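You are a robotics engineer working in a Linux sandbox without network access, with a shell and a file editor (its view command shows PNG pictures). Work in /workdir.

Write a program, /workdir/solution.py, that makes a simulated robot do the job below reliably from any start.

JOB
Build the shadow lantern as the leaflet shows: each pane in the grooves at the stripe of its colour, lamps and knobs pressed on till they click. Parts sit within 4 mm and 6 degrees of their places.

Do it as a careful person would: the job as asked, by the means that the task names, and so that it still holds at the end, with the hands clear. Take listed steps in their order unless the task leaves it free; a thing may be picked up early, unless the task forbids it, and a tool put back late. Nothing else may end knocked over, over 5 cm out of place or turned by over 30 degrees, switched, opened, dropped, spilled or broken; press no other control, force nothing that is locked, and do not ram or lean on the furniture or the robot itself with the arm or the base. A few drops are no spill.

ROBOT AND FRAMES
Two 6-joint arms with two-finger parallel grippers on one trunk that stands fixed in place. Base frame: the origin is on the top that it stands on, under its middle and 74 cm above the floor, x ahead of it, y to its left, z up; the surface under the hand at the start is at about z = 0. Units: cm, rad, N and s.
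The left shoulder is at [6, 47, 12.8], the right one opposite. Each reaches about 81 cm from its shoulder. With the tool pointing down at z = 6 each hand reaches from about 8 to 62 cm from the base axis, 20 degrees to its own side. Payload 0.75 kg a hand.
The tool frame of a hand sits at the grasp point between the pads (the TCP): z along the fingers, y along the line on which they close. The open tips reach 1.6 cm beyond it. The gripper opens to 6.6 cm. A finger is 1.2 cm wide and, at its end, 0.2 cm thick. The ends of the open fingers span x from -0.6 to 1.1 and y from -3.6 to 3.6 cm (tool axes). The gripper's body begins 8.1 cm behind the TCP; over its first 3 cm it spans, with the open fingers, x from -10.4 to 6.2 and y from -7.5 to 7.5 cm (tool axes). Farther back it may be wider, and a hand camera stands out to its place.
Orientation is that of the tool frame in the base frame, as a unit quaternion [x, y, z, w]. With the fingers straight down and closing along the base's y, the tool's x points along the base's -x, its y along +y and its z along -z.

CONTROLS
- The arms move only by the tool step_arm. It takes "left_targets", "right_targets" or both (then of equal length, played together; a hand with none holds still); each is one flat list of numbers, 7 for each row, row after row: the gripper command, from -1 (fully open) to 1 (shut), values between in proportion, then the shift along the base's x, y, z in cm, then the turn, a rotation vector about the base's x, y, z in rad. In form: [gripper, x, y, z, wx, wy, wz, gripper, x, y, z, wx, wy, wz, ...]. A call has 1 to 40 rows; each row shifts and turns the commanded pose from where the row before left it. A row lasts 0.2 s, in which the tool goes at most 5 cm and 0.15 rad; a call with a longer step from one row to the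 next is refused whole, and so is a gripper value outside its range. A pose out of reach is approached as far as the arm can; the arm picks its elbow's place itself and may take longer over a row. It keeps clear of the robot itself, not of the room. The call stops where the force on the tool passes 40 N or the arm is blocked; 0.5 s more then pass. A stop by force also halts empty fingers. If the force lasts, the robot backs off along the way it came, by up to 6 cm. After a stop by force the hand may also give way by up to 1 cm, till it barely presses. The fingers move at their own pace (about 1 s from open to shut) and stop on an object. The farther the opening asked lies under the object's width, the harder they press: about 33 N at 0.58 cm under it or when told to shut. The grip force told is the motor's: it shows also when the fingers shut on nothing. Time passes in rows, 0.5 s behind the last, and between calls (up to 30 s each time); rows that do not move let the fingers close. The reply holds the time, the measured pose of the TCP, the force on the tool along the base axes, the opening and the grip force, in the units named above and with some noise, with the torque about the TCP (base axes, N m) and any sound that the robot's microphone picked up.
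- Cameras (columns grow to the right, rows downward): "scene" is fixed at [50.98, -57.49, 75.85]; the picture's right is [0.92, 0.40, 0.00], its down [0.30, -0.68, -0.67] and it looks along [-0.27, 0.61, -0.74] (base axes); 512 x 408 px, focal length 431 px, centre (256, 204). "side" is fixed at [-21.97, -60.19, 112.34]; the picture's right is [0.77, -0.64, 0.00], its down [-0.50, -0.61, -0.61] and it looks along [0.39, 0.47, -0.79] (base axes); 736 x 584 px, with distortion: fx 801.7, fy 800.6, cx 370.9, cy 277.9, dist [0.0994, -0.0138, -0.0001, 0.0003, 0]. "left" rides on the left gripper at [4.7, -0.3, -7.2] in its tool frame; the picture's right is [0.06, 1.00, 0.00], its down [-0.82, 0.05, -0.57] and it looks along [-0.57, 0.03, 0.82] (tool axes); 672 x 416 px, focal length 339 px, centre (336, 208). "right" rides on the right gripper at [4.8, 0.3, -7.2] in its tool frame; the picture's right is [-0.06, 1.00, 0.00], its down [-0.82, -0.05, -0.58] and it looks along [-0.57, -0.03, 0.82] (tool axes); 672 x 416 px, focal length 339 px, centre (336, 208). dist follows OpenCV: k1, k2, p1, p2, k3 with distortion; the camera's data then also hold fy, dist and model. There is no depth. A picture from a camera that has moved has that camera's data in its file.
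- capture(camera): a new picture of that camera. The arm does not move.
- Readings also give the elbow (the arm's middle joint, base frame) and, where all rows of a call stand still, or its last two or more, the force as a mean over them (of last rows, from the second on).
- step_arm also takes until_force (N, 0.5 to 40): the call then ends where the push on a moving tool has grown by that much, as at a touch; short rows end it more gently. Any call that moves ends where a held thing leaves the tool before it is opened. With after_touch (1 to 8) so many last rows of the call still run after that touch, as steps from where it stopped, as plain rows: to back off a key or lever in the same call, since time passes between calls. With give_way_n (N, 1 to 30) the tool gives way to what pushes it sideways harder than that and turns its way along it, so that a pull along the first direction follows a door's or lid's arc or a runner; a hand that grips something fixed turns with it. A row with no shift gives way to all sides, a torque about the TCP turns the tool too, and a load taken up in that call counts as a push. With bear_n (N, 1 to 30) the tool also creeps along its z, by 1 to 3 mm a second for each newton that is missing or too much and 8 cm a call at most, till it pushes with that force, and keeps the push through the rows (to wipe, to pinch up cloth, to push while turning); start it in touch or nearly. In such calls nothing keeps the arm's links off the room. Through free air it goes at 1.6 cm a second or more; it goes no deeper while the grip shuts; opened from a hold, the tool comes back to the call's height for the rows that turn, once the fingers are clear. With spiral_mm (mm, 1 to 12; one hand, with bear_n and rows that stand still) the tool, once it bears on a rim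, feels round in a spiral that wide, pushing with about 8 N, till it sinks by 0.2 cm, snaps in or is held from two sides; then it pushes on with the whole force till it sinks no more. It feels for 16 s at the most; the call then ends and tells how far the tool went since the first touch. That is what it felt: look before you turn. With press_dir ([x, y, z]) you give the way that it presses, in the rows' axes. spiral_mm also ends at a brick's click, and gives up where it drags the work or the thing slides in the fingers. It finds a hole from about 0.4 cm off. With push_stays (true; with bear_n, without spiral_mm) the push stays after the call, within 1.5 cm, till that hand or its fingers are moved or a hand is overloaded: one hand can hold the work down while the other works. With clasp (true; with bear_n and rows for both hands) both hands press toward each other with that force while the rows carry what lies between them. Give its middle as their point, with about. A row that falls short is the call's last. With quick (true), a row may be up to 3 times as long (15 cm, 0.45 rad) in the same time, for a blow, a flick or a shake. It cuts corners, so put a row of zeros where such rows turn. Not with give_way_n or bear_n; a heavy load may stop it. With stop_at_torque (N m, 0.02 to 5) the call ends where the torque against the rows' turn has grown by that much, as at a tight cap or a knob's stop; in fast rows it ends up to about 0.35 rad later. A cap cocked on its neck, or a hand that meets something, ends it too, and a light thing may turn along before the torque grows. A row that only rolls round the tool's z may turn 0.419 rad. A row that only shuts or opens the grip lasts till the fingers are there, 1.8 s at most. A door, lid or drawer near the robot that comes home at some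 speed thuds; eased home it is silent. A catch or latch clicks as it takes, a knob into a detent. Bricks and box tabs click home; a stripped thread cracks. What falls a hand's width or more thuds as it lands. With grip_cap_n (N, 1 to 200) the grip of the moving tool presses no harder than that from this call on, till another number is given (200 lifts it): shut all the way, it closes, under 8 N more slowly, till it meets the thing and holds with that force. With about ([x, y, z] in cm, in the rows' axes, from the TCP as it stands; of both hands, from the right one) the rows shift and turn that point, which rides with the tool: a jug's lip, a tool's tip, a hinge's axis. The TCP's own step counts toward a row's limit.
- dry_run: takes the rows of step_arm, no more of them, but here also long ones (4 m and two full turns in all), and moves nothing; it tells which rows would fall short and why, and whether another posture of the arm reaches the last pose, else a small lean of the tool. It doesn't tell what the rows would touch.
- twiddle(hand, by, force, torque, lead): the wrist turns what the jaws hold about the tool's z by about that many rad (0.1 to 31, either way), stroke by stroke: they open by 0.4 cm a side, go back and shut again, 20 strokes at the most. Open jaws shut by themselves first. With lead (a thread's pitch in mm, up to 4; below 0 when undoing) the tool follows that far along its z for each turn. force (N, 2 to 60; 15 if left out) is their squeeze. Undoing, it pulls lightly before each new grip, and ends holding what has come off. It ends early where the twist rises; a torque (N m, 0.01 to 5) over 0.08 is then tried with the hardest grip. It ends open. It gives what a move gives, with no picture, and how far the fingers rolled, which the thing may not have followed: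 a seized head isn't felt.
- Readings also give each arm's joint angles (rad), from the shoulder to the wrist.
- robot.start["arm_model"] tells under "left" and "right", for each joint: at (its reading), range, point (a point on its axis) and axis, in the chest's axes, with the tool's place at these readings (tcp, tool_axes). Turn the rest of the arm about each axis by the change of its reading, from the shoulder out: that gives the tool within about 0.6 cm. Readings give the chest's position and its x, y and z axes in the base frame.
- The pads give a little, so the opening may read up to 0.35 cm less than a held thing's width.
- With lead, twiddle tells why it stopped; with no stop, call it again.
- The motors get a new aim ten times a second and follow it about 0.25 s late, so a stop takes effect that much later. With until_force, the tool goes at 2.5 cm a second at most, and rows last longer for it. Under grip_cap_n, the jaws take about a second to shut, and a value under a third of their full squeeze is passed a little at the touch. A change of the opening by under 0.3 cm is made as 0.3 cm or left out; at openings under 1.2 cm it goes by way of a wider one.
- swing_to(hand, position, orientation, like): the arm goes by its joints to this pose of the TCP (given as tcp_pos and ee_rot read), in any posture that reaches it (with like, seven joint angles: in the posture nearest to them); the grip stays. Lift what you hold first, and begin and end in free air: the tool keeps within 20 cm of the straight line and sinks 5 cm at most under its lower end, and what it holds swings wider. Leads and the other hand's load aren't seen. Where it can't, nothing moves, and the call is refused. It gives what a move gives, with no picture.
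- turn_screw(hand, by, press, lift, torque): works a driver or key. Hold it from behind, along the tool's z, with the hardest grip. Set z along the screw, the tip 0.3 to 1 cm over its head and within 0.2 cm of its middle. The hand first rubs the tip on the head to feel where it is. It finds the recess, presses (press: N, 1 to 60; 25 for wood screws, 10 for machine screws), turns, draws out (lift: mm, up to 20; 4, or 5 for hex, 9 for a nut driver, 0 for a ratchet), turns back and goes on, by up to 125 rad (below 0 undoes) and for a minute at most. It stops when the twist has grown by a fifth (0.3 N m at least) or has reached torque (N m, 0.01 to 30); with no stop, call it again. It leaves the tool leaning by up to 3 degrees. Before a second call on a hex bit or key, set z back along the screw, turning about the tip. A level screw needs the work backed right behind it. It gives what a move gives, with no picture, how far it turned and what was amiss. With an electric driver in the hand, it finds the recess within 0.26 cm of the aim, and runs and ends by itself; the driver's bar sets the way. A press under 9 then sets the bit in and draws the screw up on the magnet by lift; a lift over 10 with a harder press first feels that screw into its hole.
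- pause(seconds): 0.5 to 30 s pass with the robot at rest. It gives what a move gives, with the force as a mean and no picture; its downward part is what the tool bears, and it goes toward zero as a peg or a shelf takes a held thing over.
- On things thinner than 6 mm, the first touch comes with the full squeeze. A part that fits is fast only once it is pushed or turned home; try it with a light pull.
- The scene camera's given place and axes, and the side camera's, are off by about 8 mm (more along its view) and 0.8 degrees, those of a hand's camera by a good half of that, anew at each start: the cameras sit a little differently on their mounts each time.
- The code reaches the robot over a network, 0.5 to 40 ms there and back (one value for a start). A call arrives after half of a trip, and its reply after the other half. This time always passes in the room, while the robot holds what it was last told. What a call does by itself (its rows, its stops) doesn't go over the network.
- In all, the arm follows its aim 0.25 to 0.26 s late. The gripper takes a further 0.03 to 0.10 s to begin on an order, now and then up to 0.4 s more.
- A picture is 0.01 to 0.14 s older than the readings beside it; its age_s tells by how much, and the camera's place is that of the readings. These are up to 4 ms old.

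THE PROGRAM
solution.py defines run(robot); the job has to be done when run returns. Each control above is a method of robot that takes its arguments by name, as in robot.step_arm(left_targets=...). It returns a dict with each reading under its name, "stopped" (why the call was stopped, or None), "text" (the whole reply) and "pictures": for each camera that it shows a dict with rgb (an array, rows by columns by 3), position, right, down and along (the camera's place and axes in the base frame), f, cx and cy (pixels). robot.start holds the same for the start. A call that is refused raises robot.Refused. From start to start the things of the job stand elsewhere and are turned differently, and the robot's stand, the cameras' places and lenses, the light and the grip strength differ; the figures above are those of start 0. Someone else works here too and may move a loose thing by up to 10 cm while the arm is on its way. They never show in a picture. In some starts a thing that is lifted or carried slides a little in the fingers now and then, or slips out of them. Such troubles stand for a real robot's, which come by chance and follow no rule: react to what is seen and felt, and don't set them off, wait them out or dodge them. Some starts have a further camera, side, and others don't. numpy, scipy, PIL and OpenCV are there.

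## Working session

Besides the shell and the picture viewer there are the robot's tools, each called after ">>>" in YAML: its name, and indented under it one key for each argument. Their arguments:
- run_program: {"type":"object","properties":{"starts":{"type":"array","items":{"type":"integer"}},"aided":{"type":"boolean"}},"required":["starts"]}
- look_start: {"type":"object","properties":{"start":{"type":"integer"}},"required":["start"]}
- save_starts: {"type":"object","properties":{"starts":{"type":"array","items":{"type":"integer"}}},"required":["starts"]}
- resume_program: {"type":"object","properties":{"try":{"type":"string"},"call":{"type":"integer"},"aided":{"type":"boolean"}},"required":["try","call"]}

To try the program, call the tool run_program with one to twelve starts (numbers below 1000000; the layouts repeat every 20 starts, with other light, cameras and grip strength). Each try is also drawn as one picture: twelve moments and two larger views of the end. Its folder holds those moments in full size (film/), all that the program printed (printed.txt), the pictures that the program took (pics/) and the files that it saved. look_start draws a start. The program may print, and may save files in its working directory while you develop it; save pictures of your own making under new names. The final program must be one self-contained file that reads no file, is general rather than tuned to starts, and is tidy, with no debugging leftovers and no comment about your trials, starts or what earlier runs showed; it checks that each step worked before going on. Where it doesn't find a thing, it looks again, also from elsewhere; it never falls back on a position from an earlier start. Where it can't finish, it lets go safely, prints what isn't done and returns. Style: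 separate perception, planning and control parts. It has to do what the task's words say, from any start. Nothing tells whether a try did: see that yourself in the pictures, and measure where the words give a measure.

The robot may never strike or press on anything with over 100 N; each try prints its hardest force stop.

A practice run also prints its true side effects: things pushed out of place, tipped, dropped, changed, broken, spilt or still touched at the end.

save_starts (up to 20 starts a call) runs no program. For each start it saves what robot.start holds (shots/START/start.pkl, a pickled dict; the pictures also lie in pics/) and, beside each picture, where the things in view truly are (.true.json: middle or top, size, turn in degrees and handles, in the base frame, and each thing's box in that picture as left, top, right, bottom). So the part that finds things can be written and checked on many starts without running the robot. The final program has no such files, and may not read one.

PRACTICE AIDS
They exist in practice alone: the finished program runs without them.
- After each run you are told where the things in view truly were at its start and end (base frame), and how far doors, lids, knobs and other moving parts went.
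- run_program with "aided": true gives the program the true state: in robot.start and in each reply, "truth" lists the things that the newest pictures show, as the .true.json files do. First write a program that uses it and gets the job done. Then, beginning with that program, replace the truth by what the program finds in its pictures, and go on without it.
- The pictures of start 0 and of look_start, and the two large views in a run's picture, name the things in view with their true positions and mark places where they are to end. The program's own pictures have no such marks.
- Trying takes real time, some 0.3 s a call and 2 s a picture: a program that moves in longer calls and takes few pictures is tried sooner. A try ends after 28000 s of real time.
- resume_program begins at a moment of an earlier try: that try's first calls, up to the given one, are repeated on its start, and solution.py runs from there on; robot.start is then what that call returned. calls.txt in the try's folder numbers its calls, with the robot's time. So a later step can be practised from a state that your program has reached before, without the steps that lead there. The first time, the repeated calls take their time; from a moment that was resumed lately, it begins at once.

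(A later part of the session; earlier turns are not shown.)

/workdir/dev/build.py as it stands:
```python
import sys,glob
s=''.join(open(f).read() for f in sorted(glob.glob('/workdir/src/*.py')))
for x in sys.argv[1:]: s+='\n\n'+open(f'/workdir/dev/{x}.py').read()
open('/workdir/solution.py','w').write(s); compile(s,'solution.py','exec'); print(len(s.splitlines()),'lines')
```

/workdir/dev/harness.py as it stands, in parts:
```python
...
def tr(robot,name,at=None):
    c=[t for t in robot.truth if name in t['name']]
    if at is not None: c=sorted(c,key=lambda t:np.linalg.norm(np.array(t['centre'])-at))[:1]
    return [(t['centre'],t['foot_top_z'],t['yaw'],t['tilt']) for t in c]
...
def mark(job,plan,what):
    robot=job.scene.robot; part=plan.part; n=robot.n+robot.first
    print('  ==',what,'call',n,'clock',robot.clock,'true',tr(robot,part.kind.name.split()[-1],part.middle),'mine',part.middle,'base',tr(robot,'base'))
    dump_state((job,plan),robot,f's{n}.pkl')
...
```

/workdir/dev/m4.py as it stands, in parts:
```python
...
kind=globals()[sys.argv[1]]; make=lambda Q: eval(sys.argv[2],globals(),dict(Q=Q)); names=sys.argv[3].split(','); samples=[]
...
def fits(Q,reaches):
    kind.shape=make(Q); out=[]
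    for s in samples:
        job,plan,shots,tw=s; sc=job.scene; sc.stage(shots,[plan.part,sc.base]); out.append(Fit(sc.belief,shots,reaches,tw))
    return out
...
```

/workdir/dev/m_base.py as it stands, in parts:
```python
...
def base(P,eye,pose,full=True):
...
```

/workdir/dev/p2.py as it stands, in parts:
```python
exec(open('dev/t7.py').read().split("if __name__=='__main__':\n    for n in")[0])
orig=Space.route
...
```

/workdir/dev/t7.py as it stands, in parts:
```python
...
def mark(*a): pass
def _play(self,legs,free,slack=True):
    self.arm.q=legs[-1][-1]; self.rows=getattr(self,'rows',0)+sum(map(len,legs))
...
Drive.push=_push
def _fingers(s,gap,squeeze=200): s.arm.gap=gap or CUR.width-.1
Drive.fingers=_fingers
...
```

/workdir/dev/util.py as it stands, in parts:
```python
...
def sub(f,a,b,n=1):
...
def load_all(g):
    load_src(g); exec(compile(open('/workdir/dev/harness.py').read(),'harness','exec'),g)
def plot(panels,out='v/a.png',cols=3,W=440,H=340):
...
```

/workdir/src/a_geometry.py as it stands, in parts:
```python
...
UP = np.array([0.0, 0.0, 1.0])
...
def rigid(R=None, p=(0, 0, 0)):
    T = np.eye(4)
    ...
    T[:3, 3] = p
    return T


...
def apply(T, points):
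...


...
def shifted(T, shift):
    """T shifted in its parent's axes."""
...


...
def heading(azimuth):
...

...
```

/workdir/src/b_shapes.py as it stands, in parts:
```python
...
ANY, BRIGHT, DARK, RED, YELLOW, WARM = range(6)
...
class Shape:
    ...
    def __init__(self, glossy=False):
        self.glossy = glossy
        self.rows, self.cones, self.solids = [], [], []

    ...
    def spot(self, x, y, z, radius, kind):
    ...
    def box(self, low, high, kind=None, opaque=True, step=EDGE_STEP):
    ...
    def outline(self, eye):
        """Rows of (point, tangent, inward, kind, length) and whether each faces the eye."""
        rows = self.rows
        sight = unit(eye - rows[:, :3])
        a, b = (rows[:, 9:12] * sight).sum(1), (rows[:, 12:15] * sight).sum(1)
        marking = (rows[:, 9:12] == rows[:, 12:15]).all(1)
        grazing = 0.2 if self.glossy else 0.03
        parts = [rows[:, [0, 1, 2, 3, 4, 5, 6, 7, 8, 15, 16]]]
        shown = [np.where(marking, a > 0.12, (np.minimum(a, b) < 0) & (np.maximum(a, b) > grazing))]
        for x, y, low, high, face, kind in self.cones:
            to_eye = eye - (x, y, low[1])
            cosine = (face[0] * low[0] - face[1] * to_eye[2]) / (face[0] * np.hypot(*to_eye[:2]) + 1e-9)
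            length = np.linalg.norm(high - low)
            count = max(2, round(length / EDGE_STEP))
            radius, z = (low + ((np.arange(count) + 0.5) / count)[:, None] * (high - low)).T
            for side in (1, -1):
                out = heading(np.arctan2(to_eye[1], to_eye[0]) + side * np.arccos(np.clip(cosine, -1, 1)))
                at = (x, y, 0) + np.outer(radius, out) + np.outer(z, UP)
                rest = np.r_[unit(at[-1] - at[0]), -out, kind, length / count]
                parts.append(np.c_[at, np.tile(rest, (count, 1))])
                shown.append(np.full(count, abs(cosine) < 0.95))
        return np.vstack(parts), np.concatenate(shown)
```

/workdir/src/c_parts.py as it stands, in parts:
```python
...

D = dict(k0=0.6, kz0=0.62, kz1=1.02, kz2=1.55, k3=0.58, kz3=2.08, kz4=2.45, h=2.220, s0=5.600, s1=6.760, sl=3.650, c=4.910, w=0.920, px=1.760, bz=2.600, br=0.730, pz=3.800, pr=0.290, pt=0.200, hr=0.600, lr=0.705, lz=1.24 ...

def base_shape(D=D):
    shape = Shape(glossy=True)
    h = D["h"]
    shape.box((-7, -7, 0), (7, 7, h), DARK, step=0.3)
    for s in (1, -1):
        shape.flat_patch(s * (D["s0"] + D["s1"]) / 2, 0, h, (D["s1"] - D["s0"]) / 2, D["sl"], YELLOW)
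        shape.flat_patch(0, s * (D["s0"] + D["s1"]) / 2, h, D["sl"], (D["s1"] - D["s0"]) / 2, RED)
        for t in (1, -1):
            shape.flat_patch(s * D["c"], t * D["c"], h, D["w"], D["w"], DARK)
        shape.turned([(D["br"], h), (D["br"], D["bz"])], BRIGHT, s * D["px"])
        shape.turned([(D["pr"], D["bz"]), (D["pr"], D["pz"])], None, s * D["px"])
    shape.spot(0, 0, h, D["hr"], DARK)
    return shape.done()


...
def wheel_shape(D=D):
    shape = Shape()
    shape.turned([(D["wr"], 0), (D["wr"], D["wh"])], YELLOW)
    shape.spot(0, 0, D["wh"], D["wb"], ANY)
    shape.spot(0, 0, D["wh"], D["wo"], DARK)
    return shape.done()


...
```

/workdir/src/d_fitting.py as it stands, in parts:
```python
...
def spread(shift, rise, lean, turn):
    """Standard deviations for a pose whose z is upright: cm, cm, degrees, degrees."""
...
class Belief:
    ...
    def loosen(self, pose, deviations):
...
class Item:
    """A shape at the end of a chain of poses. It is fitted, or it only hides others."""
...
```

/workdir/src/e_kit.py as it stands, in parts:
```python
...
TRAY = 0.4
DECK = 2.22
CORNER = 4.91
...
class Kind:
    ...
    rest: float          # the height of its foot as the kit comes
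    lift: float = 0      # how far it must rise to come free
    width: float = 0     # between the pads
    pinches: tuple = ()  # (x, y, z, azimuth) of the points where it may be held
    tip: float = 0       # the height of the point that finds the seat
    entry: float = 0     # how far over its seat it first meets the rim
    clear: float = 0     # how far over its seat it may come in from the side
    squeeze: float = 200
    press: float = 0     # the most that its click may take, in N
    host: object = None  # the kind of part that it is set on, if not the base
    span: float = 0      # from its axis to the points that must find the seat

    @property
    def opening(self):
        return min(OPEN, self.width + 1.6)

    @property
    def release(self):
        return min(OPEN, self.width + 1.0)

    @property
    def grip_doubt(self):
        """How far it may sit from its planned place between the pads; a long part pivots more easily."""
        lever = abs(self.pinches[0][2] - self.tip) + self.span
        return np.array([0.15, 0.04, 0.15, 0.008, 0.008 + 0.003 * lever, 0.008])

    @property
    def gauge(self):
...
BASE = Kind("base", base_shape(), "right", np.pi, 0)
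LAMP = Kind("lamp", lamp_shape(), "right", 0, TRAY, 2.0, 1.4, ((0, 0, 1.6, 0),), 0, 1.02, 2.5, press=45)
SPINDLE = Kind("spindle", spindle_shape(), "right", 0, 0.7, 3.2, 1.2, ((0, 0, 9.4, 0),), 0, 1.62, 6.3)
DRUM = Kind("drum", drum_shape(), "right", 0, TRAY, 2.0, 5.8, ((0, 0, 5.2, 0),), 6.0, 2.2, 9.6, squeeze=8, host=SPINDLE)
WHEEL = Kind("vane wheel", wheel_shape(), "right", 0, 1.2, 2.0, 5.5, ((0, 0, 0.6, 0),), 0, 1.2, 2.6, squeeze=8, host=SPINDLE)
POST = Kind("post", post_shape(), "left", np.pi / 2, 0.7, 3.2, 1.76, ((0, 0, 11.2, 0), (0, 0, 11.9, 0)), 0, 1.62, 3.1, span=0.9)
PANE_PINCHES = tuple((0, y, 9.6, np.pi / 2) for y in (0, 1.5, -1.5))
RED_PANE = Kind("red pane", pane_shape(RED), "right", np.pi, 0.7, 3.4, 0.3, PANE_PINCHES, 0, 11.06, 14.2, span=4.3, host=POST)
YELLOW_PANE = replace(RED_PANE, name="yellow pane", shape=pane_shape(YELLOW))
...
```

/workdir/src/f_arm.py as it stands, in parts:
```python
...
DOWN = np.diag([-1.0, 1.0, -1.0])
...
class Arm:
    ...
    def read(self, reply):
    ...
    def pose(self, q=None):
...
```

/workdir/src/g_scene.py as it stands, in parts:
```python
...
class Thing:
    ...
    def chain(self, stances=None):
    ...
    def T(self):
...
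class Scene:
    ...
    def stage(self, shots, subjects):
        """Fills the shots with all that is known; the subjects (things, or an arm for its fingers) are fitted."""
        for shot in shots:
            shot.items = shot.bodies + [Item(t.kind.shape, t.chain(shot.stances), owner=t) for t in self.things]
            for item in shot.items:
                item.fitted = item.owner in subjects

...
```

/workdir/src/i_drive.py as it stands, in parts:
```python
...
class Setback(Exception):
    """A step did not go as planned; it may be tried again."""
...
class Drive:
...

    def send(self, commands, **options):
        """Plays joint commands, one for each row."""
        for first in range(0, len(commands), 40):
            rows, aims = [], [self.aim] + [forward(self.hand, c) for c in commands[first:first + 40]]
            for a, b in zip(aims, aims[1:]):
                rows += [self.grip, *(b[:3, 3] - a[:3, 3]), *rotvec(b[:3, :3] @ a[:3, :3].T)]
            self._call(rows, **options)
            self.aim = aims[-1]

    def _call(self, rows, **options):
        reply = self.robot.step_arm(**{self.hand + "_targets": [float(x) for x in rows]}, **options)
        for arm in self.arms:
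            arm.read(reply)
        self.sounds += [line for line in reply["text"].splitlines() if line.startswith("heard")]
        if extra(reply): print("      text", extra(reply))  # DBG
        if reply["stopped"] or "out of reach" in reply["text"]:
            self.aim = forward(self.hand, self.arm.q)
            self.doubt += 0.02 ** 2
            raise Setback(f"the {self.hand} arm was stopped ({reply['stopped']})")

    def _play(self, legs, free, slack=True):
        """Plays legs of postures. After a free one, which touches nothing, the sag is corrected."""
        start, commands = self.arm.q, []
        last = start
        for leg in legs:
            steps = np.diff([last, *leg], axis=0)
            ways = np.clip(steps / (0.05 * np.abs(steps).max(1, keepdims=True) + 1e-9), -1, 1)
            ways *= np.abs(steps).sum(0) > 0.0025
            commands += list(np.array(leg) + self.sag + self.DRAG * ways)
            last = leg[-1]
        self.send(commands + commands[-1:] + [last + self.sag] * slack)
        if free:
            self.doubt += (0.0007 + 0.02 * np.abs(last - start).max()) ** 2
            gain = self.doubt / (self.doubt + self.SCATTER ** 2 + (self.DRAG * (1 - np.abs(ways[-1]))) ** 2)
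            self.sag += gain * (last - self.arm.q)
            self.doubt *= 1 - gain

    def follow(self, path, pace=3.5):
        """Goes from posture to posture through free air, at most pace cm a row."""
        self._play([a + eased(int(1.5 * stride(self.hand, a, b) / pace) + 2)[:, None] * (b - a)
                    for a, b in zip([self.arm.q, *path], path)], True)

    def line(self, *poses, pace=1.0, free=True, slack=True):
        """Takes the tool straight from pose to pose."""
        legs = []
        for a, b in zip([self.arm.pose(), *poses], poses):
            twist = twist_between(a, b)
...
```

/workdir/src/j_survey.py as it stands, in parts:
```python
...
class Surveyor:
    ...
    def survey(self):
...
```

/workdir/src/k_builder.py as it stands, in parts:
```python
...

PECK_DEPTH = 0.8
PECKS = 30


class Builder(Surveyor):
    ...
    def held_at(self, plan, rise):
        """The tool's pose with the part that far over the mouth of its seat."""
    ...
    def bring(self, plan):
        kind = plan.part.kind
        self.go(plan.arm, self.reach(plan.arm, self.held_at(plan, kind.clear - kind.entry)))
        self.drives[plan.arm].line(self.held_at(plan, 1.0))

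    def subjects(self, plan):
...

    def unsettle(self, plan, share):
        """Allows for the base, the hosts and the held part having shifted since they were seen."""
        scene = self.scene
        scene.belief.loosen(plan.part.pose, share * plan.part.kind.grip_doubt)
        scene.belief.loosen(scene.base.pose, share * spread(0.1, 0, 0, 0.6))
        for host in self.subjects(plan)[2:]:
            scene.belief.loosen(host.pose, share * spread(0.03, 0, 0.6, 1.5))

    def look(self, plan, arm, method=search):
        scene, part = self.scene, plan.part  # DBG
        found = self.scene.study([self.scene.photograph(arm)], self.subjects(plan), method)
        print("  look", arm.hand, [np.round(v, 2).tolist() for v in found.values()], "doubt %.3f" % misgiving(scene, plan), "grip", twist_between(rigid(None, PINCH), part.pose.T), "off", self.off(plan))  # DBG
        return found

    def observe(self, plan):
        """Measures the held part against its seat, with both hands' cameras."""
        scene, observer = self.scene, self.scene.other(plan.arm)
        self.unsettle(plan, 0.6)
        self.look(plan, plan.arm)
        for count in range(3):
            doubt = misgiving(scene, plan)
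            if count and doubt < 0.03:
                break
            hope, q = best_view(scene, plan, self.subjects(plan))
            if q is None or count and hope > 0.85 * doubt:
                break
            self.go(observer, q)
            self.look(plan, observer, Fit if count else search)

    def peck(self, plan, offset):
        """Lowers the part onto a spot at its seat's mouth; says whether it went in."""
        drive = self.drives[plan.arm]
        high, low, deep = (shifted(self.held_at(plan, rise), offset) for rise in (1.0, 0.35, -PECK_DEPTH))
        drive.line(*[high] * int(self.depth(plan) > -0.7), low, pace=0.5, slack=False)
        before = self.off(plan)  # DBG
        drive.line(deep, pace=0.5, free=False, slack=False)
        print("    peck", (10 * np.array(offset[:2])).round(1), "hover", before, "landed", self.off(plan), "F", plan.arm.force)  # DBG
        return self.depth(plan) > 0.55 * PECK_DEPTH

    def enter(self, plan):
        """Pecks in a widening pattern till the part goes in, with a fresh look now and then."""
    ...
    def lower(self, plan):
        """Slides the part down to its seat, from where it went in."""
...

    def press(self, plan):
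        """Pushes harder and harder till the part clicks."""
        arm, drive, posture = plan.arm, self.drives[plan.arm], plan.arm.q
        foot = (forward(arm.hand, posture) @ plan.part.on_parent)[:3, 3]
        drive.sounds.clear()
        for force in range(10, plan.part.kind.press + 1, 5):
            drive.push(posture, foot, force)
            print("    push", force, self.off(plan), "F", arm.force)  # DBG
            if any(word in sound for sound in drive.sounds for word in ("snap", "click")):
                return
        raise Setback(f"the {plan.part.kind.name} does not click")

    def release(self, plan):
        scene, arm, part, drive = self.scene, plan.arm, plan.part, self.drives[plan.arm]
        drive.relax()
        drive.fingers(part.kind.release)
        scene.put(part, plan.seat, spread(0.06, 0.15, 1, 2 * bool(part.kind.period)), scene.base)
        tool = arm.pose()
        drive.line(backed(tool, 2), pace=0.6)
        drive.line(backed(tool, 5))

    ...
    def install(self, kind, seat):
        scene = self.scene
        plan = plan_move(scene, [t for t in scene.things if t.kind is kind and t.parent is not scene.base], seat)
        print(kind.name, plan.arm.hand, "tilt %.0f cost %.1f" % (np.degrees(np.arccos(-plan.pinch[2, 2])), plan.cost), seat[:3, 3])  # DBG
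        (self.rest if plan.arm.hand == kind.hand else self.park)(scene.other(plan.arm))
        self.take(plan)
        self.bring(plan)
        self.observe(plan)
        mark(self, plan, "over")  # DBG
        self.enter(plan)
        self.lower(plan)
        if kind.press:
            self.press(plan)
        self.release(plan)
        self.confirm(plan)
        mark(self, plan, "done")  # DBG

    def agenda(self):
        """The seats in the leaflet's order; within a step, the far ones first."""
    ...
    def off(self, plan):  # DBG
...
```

View /workdir/v/a.png

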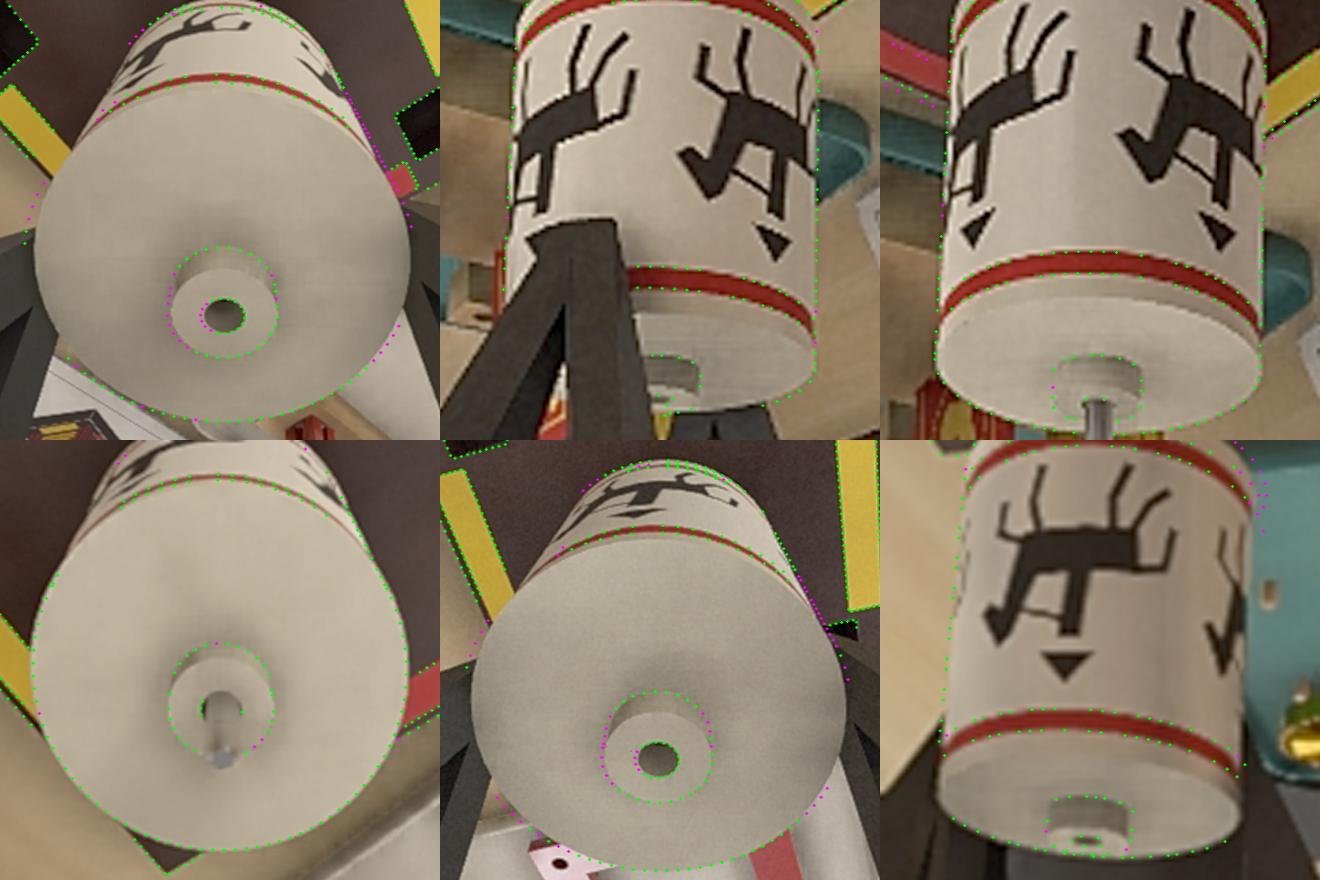

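```bash
cd /workdir && python3 - <<'EOF'
import sys; sys.path.insert(0,'dev')
from util import sub
sub('src/b_shapes.py','''        self.glossy = glossy
''','''        self.glossy, self.scale = glossy, np.ones(3)
''')
sub('src/b_shapes.py','''        rows = self.rows
        sight''','''        rows, eye = self.rows, eye / self.scale
        sight''')
sub('src/b_shapes.py','''        return np.vstack(parts), np.concatenate(shown)''','''        return np.vstack(parts) * np.r_[self.scale, np.ones(8)], np.concatenate(shown)

    def squashed(self, share):
        """The shape pressed along its y to that share of its width."""
        shape = copy.copy(self)
        shape.scale = np.array([1 + D["sx"] * (1 - share), share, 1])
        return shape''')
sub('src/c_parts.py','d1=0.400, d2=5.700, dw=0.300','d1=0.46, d2=5.66, dw=0.38, sx=0.3, sg=0.1')
sub('src/g_scene.py','''    @property
    def on_parent(self):''','''    @property
    def shape(self):
        if isinstance(self.parent, Arm) and self.kind.soft:
            return self.kind.shape.squashed((self.parent.gap + D["sg"]) / self.kind.width)
        return self.kind.shape

    @property
    def on_parent(self):''')
sub('src/g_scene.py','Item(t.kind.shape, t.chain(shot.stances)','Item(t.shape, t.chain(shot.stances)')
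sub('src/e_kit.py','''    press: float = 0 ''','''    soft: bool = False   # it gives in the grip
    press: float = 0 ''')
sub('src/e_kit.py','6.0, 2.2, 9.6, squeeze=8,','6.4, 2.05, 9.6, squeeze=8, soft=True,')
sub('dev/m4.py',"    kind.shape=make(Q); out=[]","    v1.D.update(Q); kind.shape=make(Q); out=[]")
EOF
export OMP_NUM_THREADS=1 OPENBLAS_NUM_THREADS=1; time python3 dev/m4.py DRUM "drum_shape(Q)" sg,sx,dr,d1,d2,dw,dh,db,do,dt,sx,sx 024_start0 024_start1;  python3 dev/m4.py WHEEL "wheel_shape(Q)" wr,wh,wb,wo 024_start0
```

```text
3 samples 708.4268822172821
0.08 694 {'sg': 0.1, 'sx': 0.06, 'dr': 2.91, 'd1': 0.46, 'd2': 5.58, 'dw': 0.38, 'dh': 6.4, 'db': 0.8, 'do': 0.28, 'dt': 7.0}
0.04 639 {'sg': 0.14, 'sx': 0.18, 'dr': 2.91, 'd1': 0.42, 'd2': 5.58, 'dw': 0.38, 'dh': 6.4, 'db': 0.8, 'do': 0.32, 'dt': 7.0}
0.02 603 {'sg': 0.14, 'sx': 0.18, 'dr': 2.93, 'd1': 0.42, 'd2': 5.62, 'dw': 0.38, 'dh': 6.4, 'db': 0.8, 'do': 0.3, 'dt': 7.02}
[  0.97 330.  ] [-0.044 -0.021  0.327  0.008  0.004 -0.023]
[  0.96 331.  ] [ 0.069 -0.006 -0.268  0.002 -0.005  0.   ]
[  0.93 343.  ] [-0.222 -0.01   0.219  0.002  0.002  0.006]
2 samples 459.4894924859835
0.08 320 {'wr': 2.83, 'wh': 1.08, 'wb': 0.7, 'wo': -0.05}
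0.04 310 {'wr': 2.83, 'wh': 1.04, 'wb': 0.7, 'wo': -0.01}
0.02 309 {'wr': 2.83, 'wh': 1.06, 'wb': 0.7, 'wo': -0.01}
[  0.9 153. ] [-0.125 -0.011  0.162 -0.031  0.037 -0.   ]
[  0.94 180.  ] [ 0.044 -0.006 -0.266  0.007  0.     0.   ]
real	0m13.788s
user	0m13.441s
sys	0m0.270s
```

View /workdir/v/a.png

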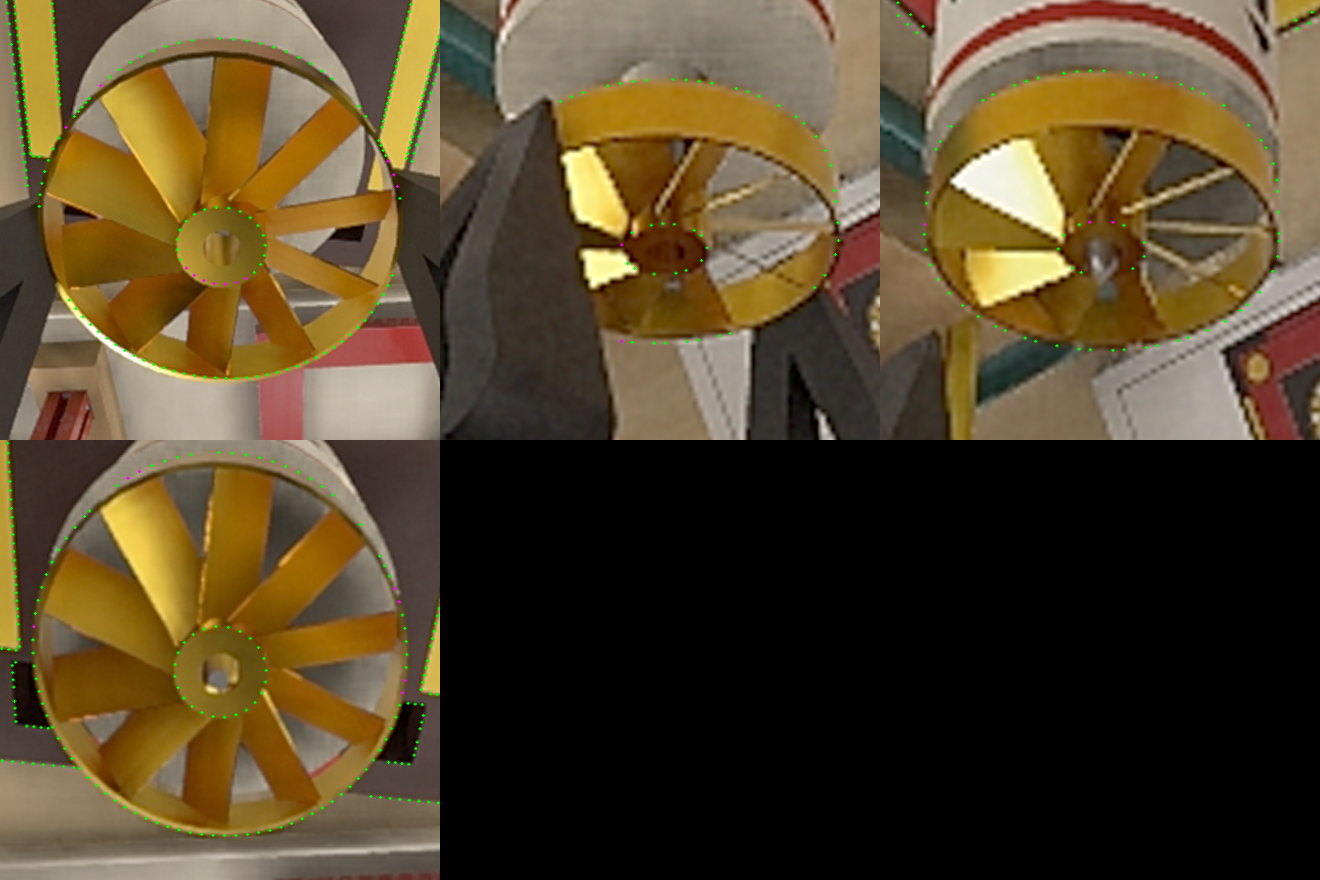

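```bash
cd /workdir && python3 - <<'EOF'
import sys; sys.path.insert(0,'dev')
from util import sub
c='src/c_parts.py'
sub(c,'d1=0.46, d2=5.66, dw=0.38, sx=0.3, sg=0.1','d1=0.42, d2=5.61, dw=0.38, sx=0.2, sg=0.12')
sub(c,'dr=2.910','dr=2.92'); sub(c,'do=0.280','do=0.3'); sub(c,'wr=2.750, wh=1.000','wr=2.81, wh=1.02')
sub(c,'''    shape.spot(0, 0, D["wh"], D["wo"], DARK)\n''','')
sub(c,'h=2.220','h=2.4, b0=0.18'); sub(c,'bz=2.600','bz=2.78'); sub(c,'shape.box((-7, -7, 0), (7, 7, h)','shape.box((-7, -7, D["b0"]), (7, 7, h)')
k='src/e_kit.py'
sub(k,'DECK = 2.22','DECK = 2.4'); sub(k,'0, 1.62, 6.3)','0, 1.8, 6.3)'); sub(k,'0, 1.62, 3.1,','0, 1.8, 3.5,'); sub(k,'0, 11.06, 14.2','0, 10.88, 14.2')
sub(k,'2.0, 5.5, ((0, 0, 0.6, 0),), 0, 1.2, 2.6','2.0, 5.6, ((0, 0, 0.6, 0),), 0, 1.4, 3.0')
sub(k,'0, 1.02, 2.5,','0, 1.02, 2.7,')
sub(k,'''    @property
    def grip_doubt(self):
        """How far it may sit from its planned place between the pads; a long part pivots more easily."""
        lever = abs(self.pinches[0][2] - self.tip) + self.span
        return np.array([0.15, 0.04, 0.15, 0.008, 0.008 + 0.003 * lever, 0.008])
''','''    @property
    def lever(self):
        return abs(self.pinches[0][2] - self.tip) + self.span

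    @property
    def grip_doubt(self):
        """How far it may sit from its planned place between the pads; a long part pivots more easily."""
        return np.array([0.15, 0.04, 0.15, 0.008, 0.008 + 0.003 * self.lever, 0.008])
''')
d='src/i_drive.py'
s=open(d).read()
a=s.index('    SAG = '); b=s.index('    def send')
s=s[:a]+'''    SAG = np.array([0, -8, 15, 0, -22, 0]) * 1e-3
    DRAG = np.array([3, 10, 8, 3, 3.5, 2]) * 1e-3
    SCATTER = np.array([1.5, 2, 2.5, 2.5, 3, 3]) * 1e-3
    DRIFT = np.array([0.008, 0.025, 0.025, 0.012, 0.02, 0.012])  # of the sag, with the arm's travel
    STIFFNESS = np.array([100, 265, 290, 55, 110, 20]) * 100.0   # N cm / rad

    def __init__(self, robot, arm, arms, start):
        self.robot, self.arm, self.arms, self.hand = robot, arm, arms, arm.hand
        self.aim = rigid(DOWN, start[arm.hand + "_tcp_pos"])
        self.sag, self.drag = self.SAG.copy(), self.DRAG.copy()
        self.doubt = np.tile(np.diag([0.01, 0.003]) ** 2, (6, 1, 1))
        self.grip, self.sounds = -1.0, []

'''+s[b:]
s=s.replace("self.doubt += 0.02 ** 2","self.doubt[:, 0, 0] += 0.005 ** 2")
a=s.index('    def _play'); b=s.index('    def follow')
s=s[:a]+'''    def _play(self, legs, free, slack=True):
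        """Plays legs of postures. A free move touches nothing; with slack it ends with the joints unloaded."""
        start = last = self.arm.q
        commands, ways = [], np.zeros(6)
        for leg in legs:
            steps = np.diff([last, *leg], axis=0)
            for posture, step in zip(leg, steps):
                ways = np.where(np.abs(steps).sum(0) > 0.0015, np.sign(step), ways)
                commands.append(posture + self.sag + self.drag * ways)
            last = leg[-1]
        self.send(commands + commands[-1:] + [last + self.sag] * slack)
        if free:
            self._learn(last - self.arm.q, ways, np.abs(last - start).max())

    def _learn(self, shortfall, ways, travel):
        """A Kalman update of each joint's sag and drag."""
        self.doubt[:, 0, 0] += (0.0009 + self.DRIFT * travel) ** 2
        self.doubt[:, 1, 1] += (0.0002 + 0.001 * travel) ** 2
        slope = np.c_[np.ones(6), ways]
        link = np.einsum("jab,jb->ja", self.doubt, slope)
        gain = link / ((link * slope).sum(1) + self.SCATTER ** 2 + (self.drag * (ways == 0)) ** 2)[:, None]
        self.sag += gain[:, 0] * shortfall
        self.drag = np.clip(self.drag + gain[:, 1] * shortfall, 0.001, 0.018)
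        self.doubt -= gain[:, :, None] * link[:, None]

'''+s[b:]
open(d,'w').write(s)
b_='src/k_builder.py'
s=open(b_).read()
s=s.replace("PECK_DEPTH = 0.8\nPECKS = 30\n","PECKS = 30\n")
s=s.replace("self.drives[plan.arm].line(self.held_at(plan, 1.0))","self.drives[plan.arm].line(self.held_at(plan, 1.1))")
a=s.index('    def unsettle'); b=s.index('    def look')
s=s[:a]+'''    def unsettle(self, plan):
        """Allows for the held part, the hosts and the base having shifted at a touch."""
        scene = self.scene
        scene.belief.loosen(plan.part.pose, plan.part.kind.grip_doubt * (0.5, 0.2, 0.5, 0.4, 0.8, 0.4))
        scene.belief.loosen(scene.base.pose, spread(0.04, 0, 0, 0.25))
        for host in self.subjects(plan)[2:]:
            scene.belief.loosen(host.pose, spread(0.015, 0, 0.2, 0.7))

'''+s[b:]
s=s.replace('''        self.unsettle(plan, 0.6)
''','''        scene.belief.loosen(plan.part.pose, 0.6 * plan.part.kind.grip_doubt)
        scene.belief.loosen(scene.base.pose, spread(0.05, 0, 0, 0.3))
''')
a=s.index('    def peck'); b=s.index('    def press')
s=s[:a]+'''    def hover(self, plan, offset):
        """Brings the part down to just over a spot at the mouth of its seat, till it comes to rest there."""
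        high, low = (shifted(self.held_at(plan, rise), offset) for rise in (0.9, 0.35))
        tip = apply(plan.part.on_parent, plan.part.kind.tip * UP)
        for count in range(5):
            self.drives[plan.arm].line(*[high] * int(self.depth(plan) > -0.7), low, pace=0.5, slack=False)
            miss = apply(plan.arm.pose(), tip) - apply(low, tip)
            print("    hover", (10 * miss).round(1), end="")  # DBG
            if np.linalg.norm(miss * (1, 1, 0.4)) < 0.1 + 0.02 * count:
                break
        print()  # DBG

    def sink(self, plan, offset):
        """Lowers the part in short steps till something bears it; gives how far it then is over its seat."""
        arm, entry, borne = plan.arm, plan.part.kind.entry, False
        depth, unladen = self.depth(plan), arm.force[2]
        while not borne and depth < entry:
            goal = min(max(0.22, depth + np.clip(0.6 * depth, 0.3, 1.5)), entry + 0.25)
            self.drives[arm].line(shifted(self.held_at(plan, -goal), offset), pace=0.5, free=False, slack=False)
            step, depth = goal - depth, self.depth(plan)
            borne = goal - depth > 0.65 * step or goal - depth > 0.12 and arm.force[2] > unladen + 3.5
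            print("      sink %.2f" % goal, self.off(plan), "F", arm.force)  # DBG
        return entry - depth

    def insert(self, plan):
        """Pecks in a widening pattern till the part goes down to its seat, with a fresh look now and then."""
        kind = plan.part.kind
        for count in range(PECKS):
            if count and count % (2 if kind.lever > 3 else 4) == 0:
                self.drives[plan.arm].line(self.held_at(plan, 1.0), pace=0.5)
                self.unsettle(plan)
                for arm in self.drives:
                    self.look(plan, arm)
            offset = 0.045 * np.sqrt(max(0, count - 1)) * heading(2.4 * count)
            print("   peck", count, (10 * offset[:2]).round(1), end="")  # DBG
            self.hover(plan, offset)
            left = self.sink(plan, offset)
            if 0.35 < left < kind.entry - 0.35:
                left = self.sink(plan, offset)
            if left < 0.35:
                return
        raise Setback(f"the {kind.name} does not find its seat")

'''+s[b:]
s=s.replace('''        self.enter(plan)
        self.lower(plan)
''','''        self.insert(plan)
''').replace("spread(0.06, 0.15, 1, 2 * bool","spread(0.05, 0.15, 0.4, 2 * bool")
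open(b_,'w').write(s)
sub('dev/harness.py',"'base',tr(robot,'base'))","'base',tr(robot,'base')[0][::2],job.scene.base.T[:3,3],'drag',(1e3*job.drives[plan.arm].drag).round())")
sub('dev/harness.py',"tr(robot,'base')[0][::2]","[b[::2] for b in tr(robot,'base')]")
sub('dev/t7.py',"s.arm.gap=gap or CUR.width-.1","s.arm.gap=gap or CUR.width-.12")
EOF
python3 dev/t7.py 0 | cut -c1-300; python3 dev/build.py harness x_exp
```

```text
0 [31.1 -4.4] 171 la2:.03 la2:.03 sp2:.02 dr2:.03 va2:.04 po3:.03 po3:.02 po2:.03 po2:.02 re3:.04 ye3:.04 ye3:.04 re3:.05 to2:.05 kn2:.03 kn2:.03 kn2:.04 kn2:.03 37
1807 lines
```

```bash
cd /workdir && cat > dev/x_exp.py <<'EOF'
@experiment
def run(robot):
    n=int(_os.getcwd().split('start')[-1]) if 'start' in _os.getcwd() else 0; print(_os.getcwd())
    job=Builder(robot); job.survey()
    for kind,seat in job.agenda()[5*(n>2):]: job.install(kind,seat)
EOF
python3 dev/build.py harness x_exp
```

```text
1808 lines
```

>>> run_program:
  starts: [1,2,3,4]
  aided: true

```text
start 1: the program ran to its end; ended at 237 s after 86 calls; force stops 0; side effects: lan lamp1 is still touched; picture: runs/025_start1/film.png
truly, at the start (base frame, cm): lantern base middle [19.8, -4.7, 1.9], turned -4.0 degrees; bamboo spindle middle [37.0, -34.5, 7.2], turned -90.0 degrees; picture drum middle [28.0, -34.5, 3.9], turned -90.0 degrees; vane wheel middle [19.0, -33.5, 1.7], turned -90.0 degrees; lantern post middle [39.5, 25.0, 8.2], turned -90.0 degrees; lantern post middle [39.5, 20.0, 8.2], turned -90.0 degrees; lantern post middle [39.5, 15.0, 8.2], turned -90.0 degrees; lantern post middle [39.5, 10.0, 8.2], turned -90.0 degrees; red lantern pane middle [24.9, -23.0, 6.1], turned -90.0 degrees; yellow lantern pane middle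 [29.9, -23.0, 6.1], turned -90.0 degrees; red lantern pane middle [34.9, -23.0, 6.1], turned -90.0 degrees; yellow lantern pane middle [39.9, -23.0, 6.1], turned -90.0 degrees; lantern top frame middle [24.5, 12.8, 1.6], turned -90.0 degrees; little lamp middle [18.0, -19.0, 1.8], turned -90.0 degrees; little lamp middle [18.0, -23.5, 1.8], turned -90.0 degrees; gold knob middle [18.5, 26.0, 1.7], turned -90.0 degrees
truly, at the end (base frame, cm): lantern base middle [19.8, -4.8, 1.9], turned -4.0 degrees; bamboo spindle middle [37.1, -34.5, 7.2], turned -90.0 degrees; picture drum middle [28.0, -34.5, 3.9], turned -90.0 degrees; vane wheel middle [19.0, -33.5, 1.7], turned -90.0 degrees; lantern post middle [39.5, 25.0, 8.2], turned -90.0 degrees; lantern post middle [39.5, 20.0, 8.2], turned -90.0 degrees; lantern post middle [39.5, 15.0, 8.2], turned -90.0 degrees; lantern post middle [39.5, 10.0, 8.2], turned -90.0 degrees; red lantern pane middle [24.9, -23.0, 6.1], turned -90.0 degrees; yellow lantern pane middle [29.9, -23.0, 6.1], turned -90.0 degrees; red lantern pane middle [35.1, -23.0, 6.1], turned -90.0 degrees; yellow lantern pane middle [40.0, -23.0, 6.1], turned -90.0 degrees; lantern top frame middle [24.5, 12.8, 1.6], turned -90.0 degrees; little lamp middle [18.1, -4.7, 4.2], turned -74.0 degrees; little lamp middle [21.5, -4.9, 4.2], turned -53.0 degrees; gold knob middle [18.5, 26.0, 1.7], turned -90.0 degrees
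time 388.6359443664551

start 2: the program ran to its end; ended at 242 s after 89 calls; force stops 0; side effects: lan lamp1 is still touched; picture: runs/025_start2/film.png
truly, at the start (base frame, cm): lantern base middle [25.2, -3.9, 1.9], turned -95.0 degrees; bamboo spindle middle [37.0, -34.5, 7.2], turned -90.0 degrees; picture drum middle [28.0, -34.5, 3.9], turned -90.0 degrees; vane wheel middle [19.0, -33.5, 1.7], turned -90.0 degrees; lantern post middle [39.5, 25.0, 8.2], turned -90.0 degrees; lantern post middle [39.5, 20.0, 8.2], turned -90.0 degrees; lantern post middle [39.5, 15.0, 8.2], turned -90.0 degrees; lantern post middle [39.5, 10.0, 8.2], turned -90.0 degrees; red lantern pane middle [24.9, -23.0, 6.1], turned -90.0 degrees; yellow lantern pane middle [29.9, -23.0, 6.1], turned -90.0 degrees; red lantern pane middle [34.9, -23.0, 6.1], turned -90.0 degrees; yellow lantern pane middle [39.9, -23.0, 6.1], turned -90.0 degrees; lantern top frame middle [24.5, 12.8, 1.6], turned -90.0 degrees; little lamp middle [18.0, -19.0, 1.8], turned -90.0 degrees; little lamp middle [18.0, -23.5, 1.8], turned -90.0 degrees; gold knob middle [18.5, 26.0, 1.7], turned -90.0 degrees
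truly, at the end (base frame, cm): lantern base middle [25.2, -3.8, 1.9], turned -95.0 degrees; bamboo spindle middle [37.0, -34.5, 7.2], turned -90.0 degrees; picture drum middle [28.0, -34.5, 3.9], turned -90.0 degrees; vane wheel middle [19.0, -33.4, 1.7], turned -90.0 degrees; lantern post middle [39.5, 25.0, 8.2], turned -90.0 degrees; lantern post middle [39.5, 20.0, 8.2], turned -90.0 degrees; lantern post middle [39.5, 15.0, 8.2], turned -90.0 degrees; lantern post middle [39.5, 10.0, 8.2], turned -90.0 degrees; red lantern pane middle [25.0, -22.9, 6.1], turned -90.0 degrees; yellow lantern pane middle [30.1, -23.0, 6.1], turned -90.0 degrees; red lantern pane middle [35.1, -23.0, 6.1], turned -90.0 degrees; yellow lantern pane middle [40.1, -23.0, 6.1], turned -90.0 degrees; lantern top frame middle [24.5, 12.8, 1.6], turned -90.0 degrees; little lamp middle [25.1, -5.5, 4.2], turned -27.0 degrees; little lamp middle [25.4, -2.1, 4.2], turned -25.0 degrees; gold knob middle [18.5, 26.0, 1.7], turned -90.0 degrees
time 399.30201530456543

start 3: the program ran to its end; ended at 382 s after 164 calls; force stops 0; side effects: none; picture: runs/025_start3/film.png
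truly, at the start (base frame, cm): lantern base middle [36.1, -0.7, 1.9], turned 0.0 degrees; bamboo spindle middle [41.7, -31.2, 7.2], turned -91.0 degrees; picture drum middle [32.7, -31.1, 3.9], turned -91.0 degrees; vane wheel middle [23.7, -30.0, 1.7], turned -91.0 degrees; lantern post middle [44.5, 30.0, 8.2], turned -90.0 degrees; lantern post middle [44.5, 25.0, 8.2], turned -90.0 degrees; lantern post middle [44.5, 20.0, 8.2], turned -90.0 degrees; lantern post middle [44.5, 15.0, 8.2], turned -90.0 degrees; red lantern pane middle [29.8, -19.6, 6.1], turned -91.0 degrees; yellow lantern pane middle [34.8, -19.6, 6.1], turned -91.0 degrees; red lantern pane middle [39.8, -19.7, 6.1], turned -91.0 degrees; yellow lantern pane middle [44.8, -19.7, 6.1], turned -91.0 degrees; lantern top frame middle [29.5, 17.8, 1.6], turned -90.0 degrees; little lamp middle [22.9, -15.5, 1.8], turned -91.0 degrees; little lamp middle [22.9, -20.0, 1.8], turned -91.0 degrees; gold knob middle [23.5, 31.0, 1.7], turned -90.0 degrees
truly, at the end (base frame, cm): lantern base middle [36.1, -0.7, 1.9], turned 0.0 degrees; bamboo spindle middle [41.7, -31.2, 7.2], turned -91.0 degrees; picture drum middle [32.7, -31.1, 3.9], turned -91.0 degrees; vane wheel middle [23.7, -30.0, 1.7], turned -91.0 degrees; lantern post middle [40.9, -5.6, 8.1], turned 180.0 degrees; lantern post middle [31.2, -5.6, 8.1], turned -180.0 degrees; lantern post middle [41.0, 4.2, 8.1], turned -180.0 degrees; lantern post middle [31.2, 4.2, 8.1], turned -180.0 degrees; red lantern pane middle [29.8, -19.6, 6.1], turned -91.0 degrees; yellow lantern pane middle [34.8, -19.6, 6.1], turned -91.0 degrees; red lantern pane middle [39.8, -19.7, 6.1], turned -91.0 degrees; yellow lantern pane middle [44.8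, -19.7, 6.1], turned -91.0 degrees; lantern top frame middle [29.5, 17.8, 1.6], turned -90.0 degrees; little lamp middle [22.9, -15.5, 1.8], turned -91.0 degrees; little lamp middle [22.9, -20.0, 1.8], turned -91.0 degrees; gold knob middle [23.5, 31.0, 1.7], turned -90.0 degrees
time 529.0360589027405

start 4: the program ran to its end; ended at 293 s after 105 calls; force stops 0; side effects: lan post4 is still touched; picture: runs/025_start4/film.png
truly, at the start (base frame, cm): lantern base middle [19.1, -6.3, 1.9], turned -92.0 degrees; bamboo spindle middle [37.0, -34.5, 7.2], turned -90.0 degrees; picture drum middle [28.0, -34.5, 3.9], turned -90.0 degrees; vane wheel middle [19.0, -33.5, 1.7], turned -90.0 degrees; lantern post middle [39.5, 25.0, 8.2], turned -90.0 degrees; lantern post middle [39.5, 20.0, 8.2], turned -90.0 degrees; lantern post middle [39.5, 15.0, 8.2], turned -90.0 degrees; lantern post middle [39.5, 10.0, 8.2], turned -90.0 degrees; red lantern pane middle [24.9, -23.0, 6.1], turned -90.0 degrees; yellow lantern pane middle [29.9, -23.0, 6.1], turned -90.0 degrees; red lantern pane middle [34.9, -23.0, 6.1], turned -90.0 degrees; yellow lantern pane middle [39.9, -23.0, 6.1], turned -90.0 degrees; lantern top frame middle [24.5, 12.8, 1.6], turned -90.0 degrees; little lamp middle [18.0, -19.0, 1.8], turned -90.0 degrees; little lamp middle [18.0, -23.5, 1.8], turned -90.0 degrees; gold knob middle [18.5, 26.0, 1.7], turned -90.0 degrees
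truly, at the end (base frame, cm): lantern base middle [19.1, -6.4, 1.9], turned -92.0 degrees; bamboo spindle middle [37.0, -34.5, 7.2], turned -90.0 degrees; picture drum middle [28.0, -34.5, 3.9], turned -90.0 degrees; vane wheel middle [19.0, -33.5, 1.7], turned -90.0 degrees; lantern post middle [23.8, -11.4, 8.1], turned 177.0 degrees; lantern post middle [39.5, 20.0, 8.2], turned -90.0 degrees; lantern post middle [39.5, 15.0, 8.2], turned -90.0 degrees; lantern post middle [14.2, -11.2, 10.9], turned -92.0 degrees; red lantern pane middle [24.9, -23.0, 6.1], turned -90.0 degrees; yellow lantern pane middle [29.9, -23.0, 6.1], turned -90.0 degrees; red lantern pane middle [34.9, -23.0, 6.1], turned -90.0 degrees; yellow lantern pane middle [39.9, -23.0, 6.1], turned -90.0 degrees; lantern top frame middle [24.5, 12.8, 1.6], turned -90.0 degrees; little lamp middle [18.0, -19.0, 1.8], turned -90.0 degrees; little lamp middle [18.0, -23.5, 1.8], turned -90.0 degrees; gold knob middle [18.5, 26.0, 1.7], turned -90.0 degrees
time 447.77976751327515
```

```bash
cd /workdir; cat > dev/sum.py <<'EOF'
import sys,glob,re
for d in sorted(glob.glob(f'/workdir/runs/{sys.argv[1]}*')):
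    try: L=open(d+'/out.txt').read().split('\n')
    except OSError: continue
    out=[]
    for l in L:
        if ' cost ' in l: out.append([l.split()[0][:3]+('*' if 0 else ''),0,''])
        elif out and l.startswith('   peck'): out[-1][1]+=1
        elif out and l.startswith('    push'): out[-1][2]='/'+l.split()[1]
        elif l.startswith('!!'): out.append(['['+l[3:70]+']','',''])
    last=[l for l in L if l.strip()][-1]
    print(d.split('/')[-1],' '.join(f'{a}{b}{c}' for a,b,c in out),'|',last[:90] if not last.startswith('  ==') else 'END')
EOF
python3 dev/sum.py 025; head -1 runs/025_start3/out.txt
```

```text
025_start1 lam1/20 lam1/45 | <run_path>.Setback: the lamp does not click
025_start2 lam2/30 lam1/45 | <run_path>.Setback: the lamp does not click
025_start3 pos1 pos4 pos1 pos1 red0 | <run_path>.Setback: the red pane is not where it was
025_start4 pos5 pos0 | <run_path>.Setback: the right arm was stopped (stopped in row 12 (right hand): the arm was
/workdir/runs/025_start3
```

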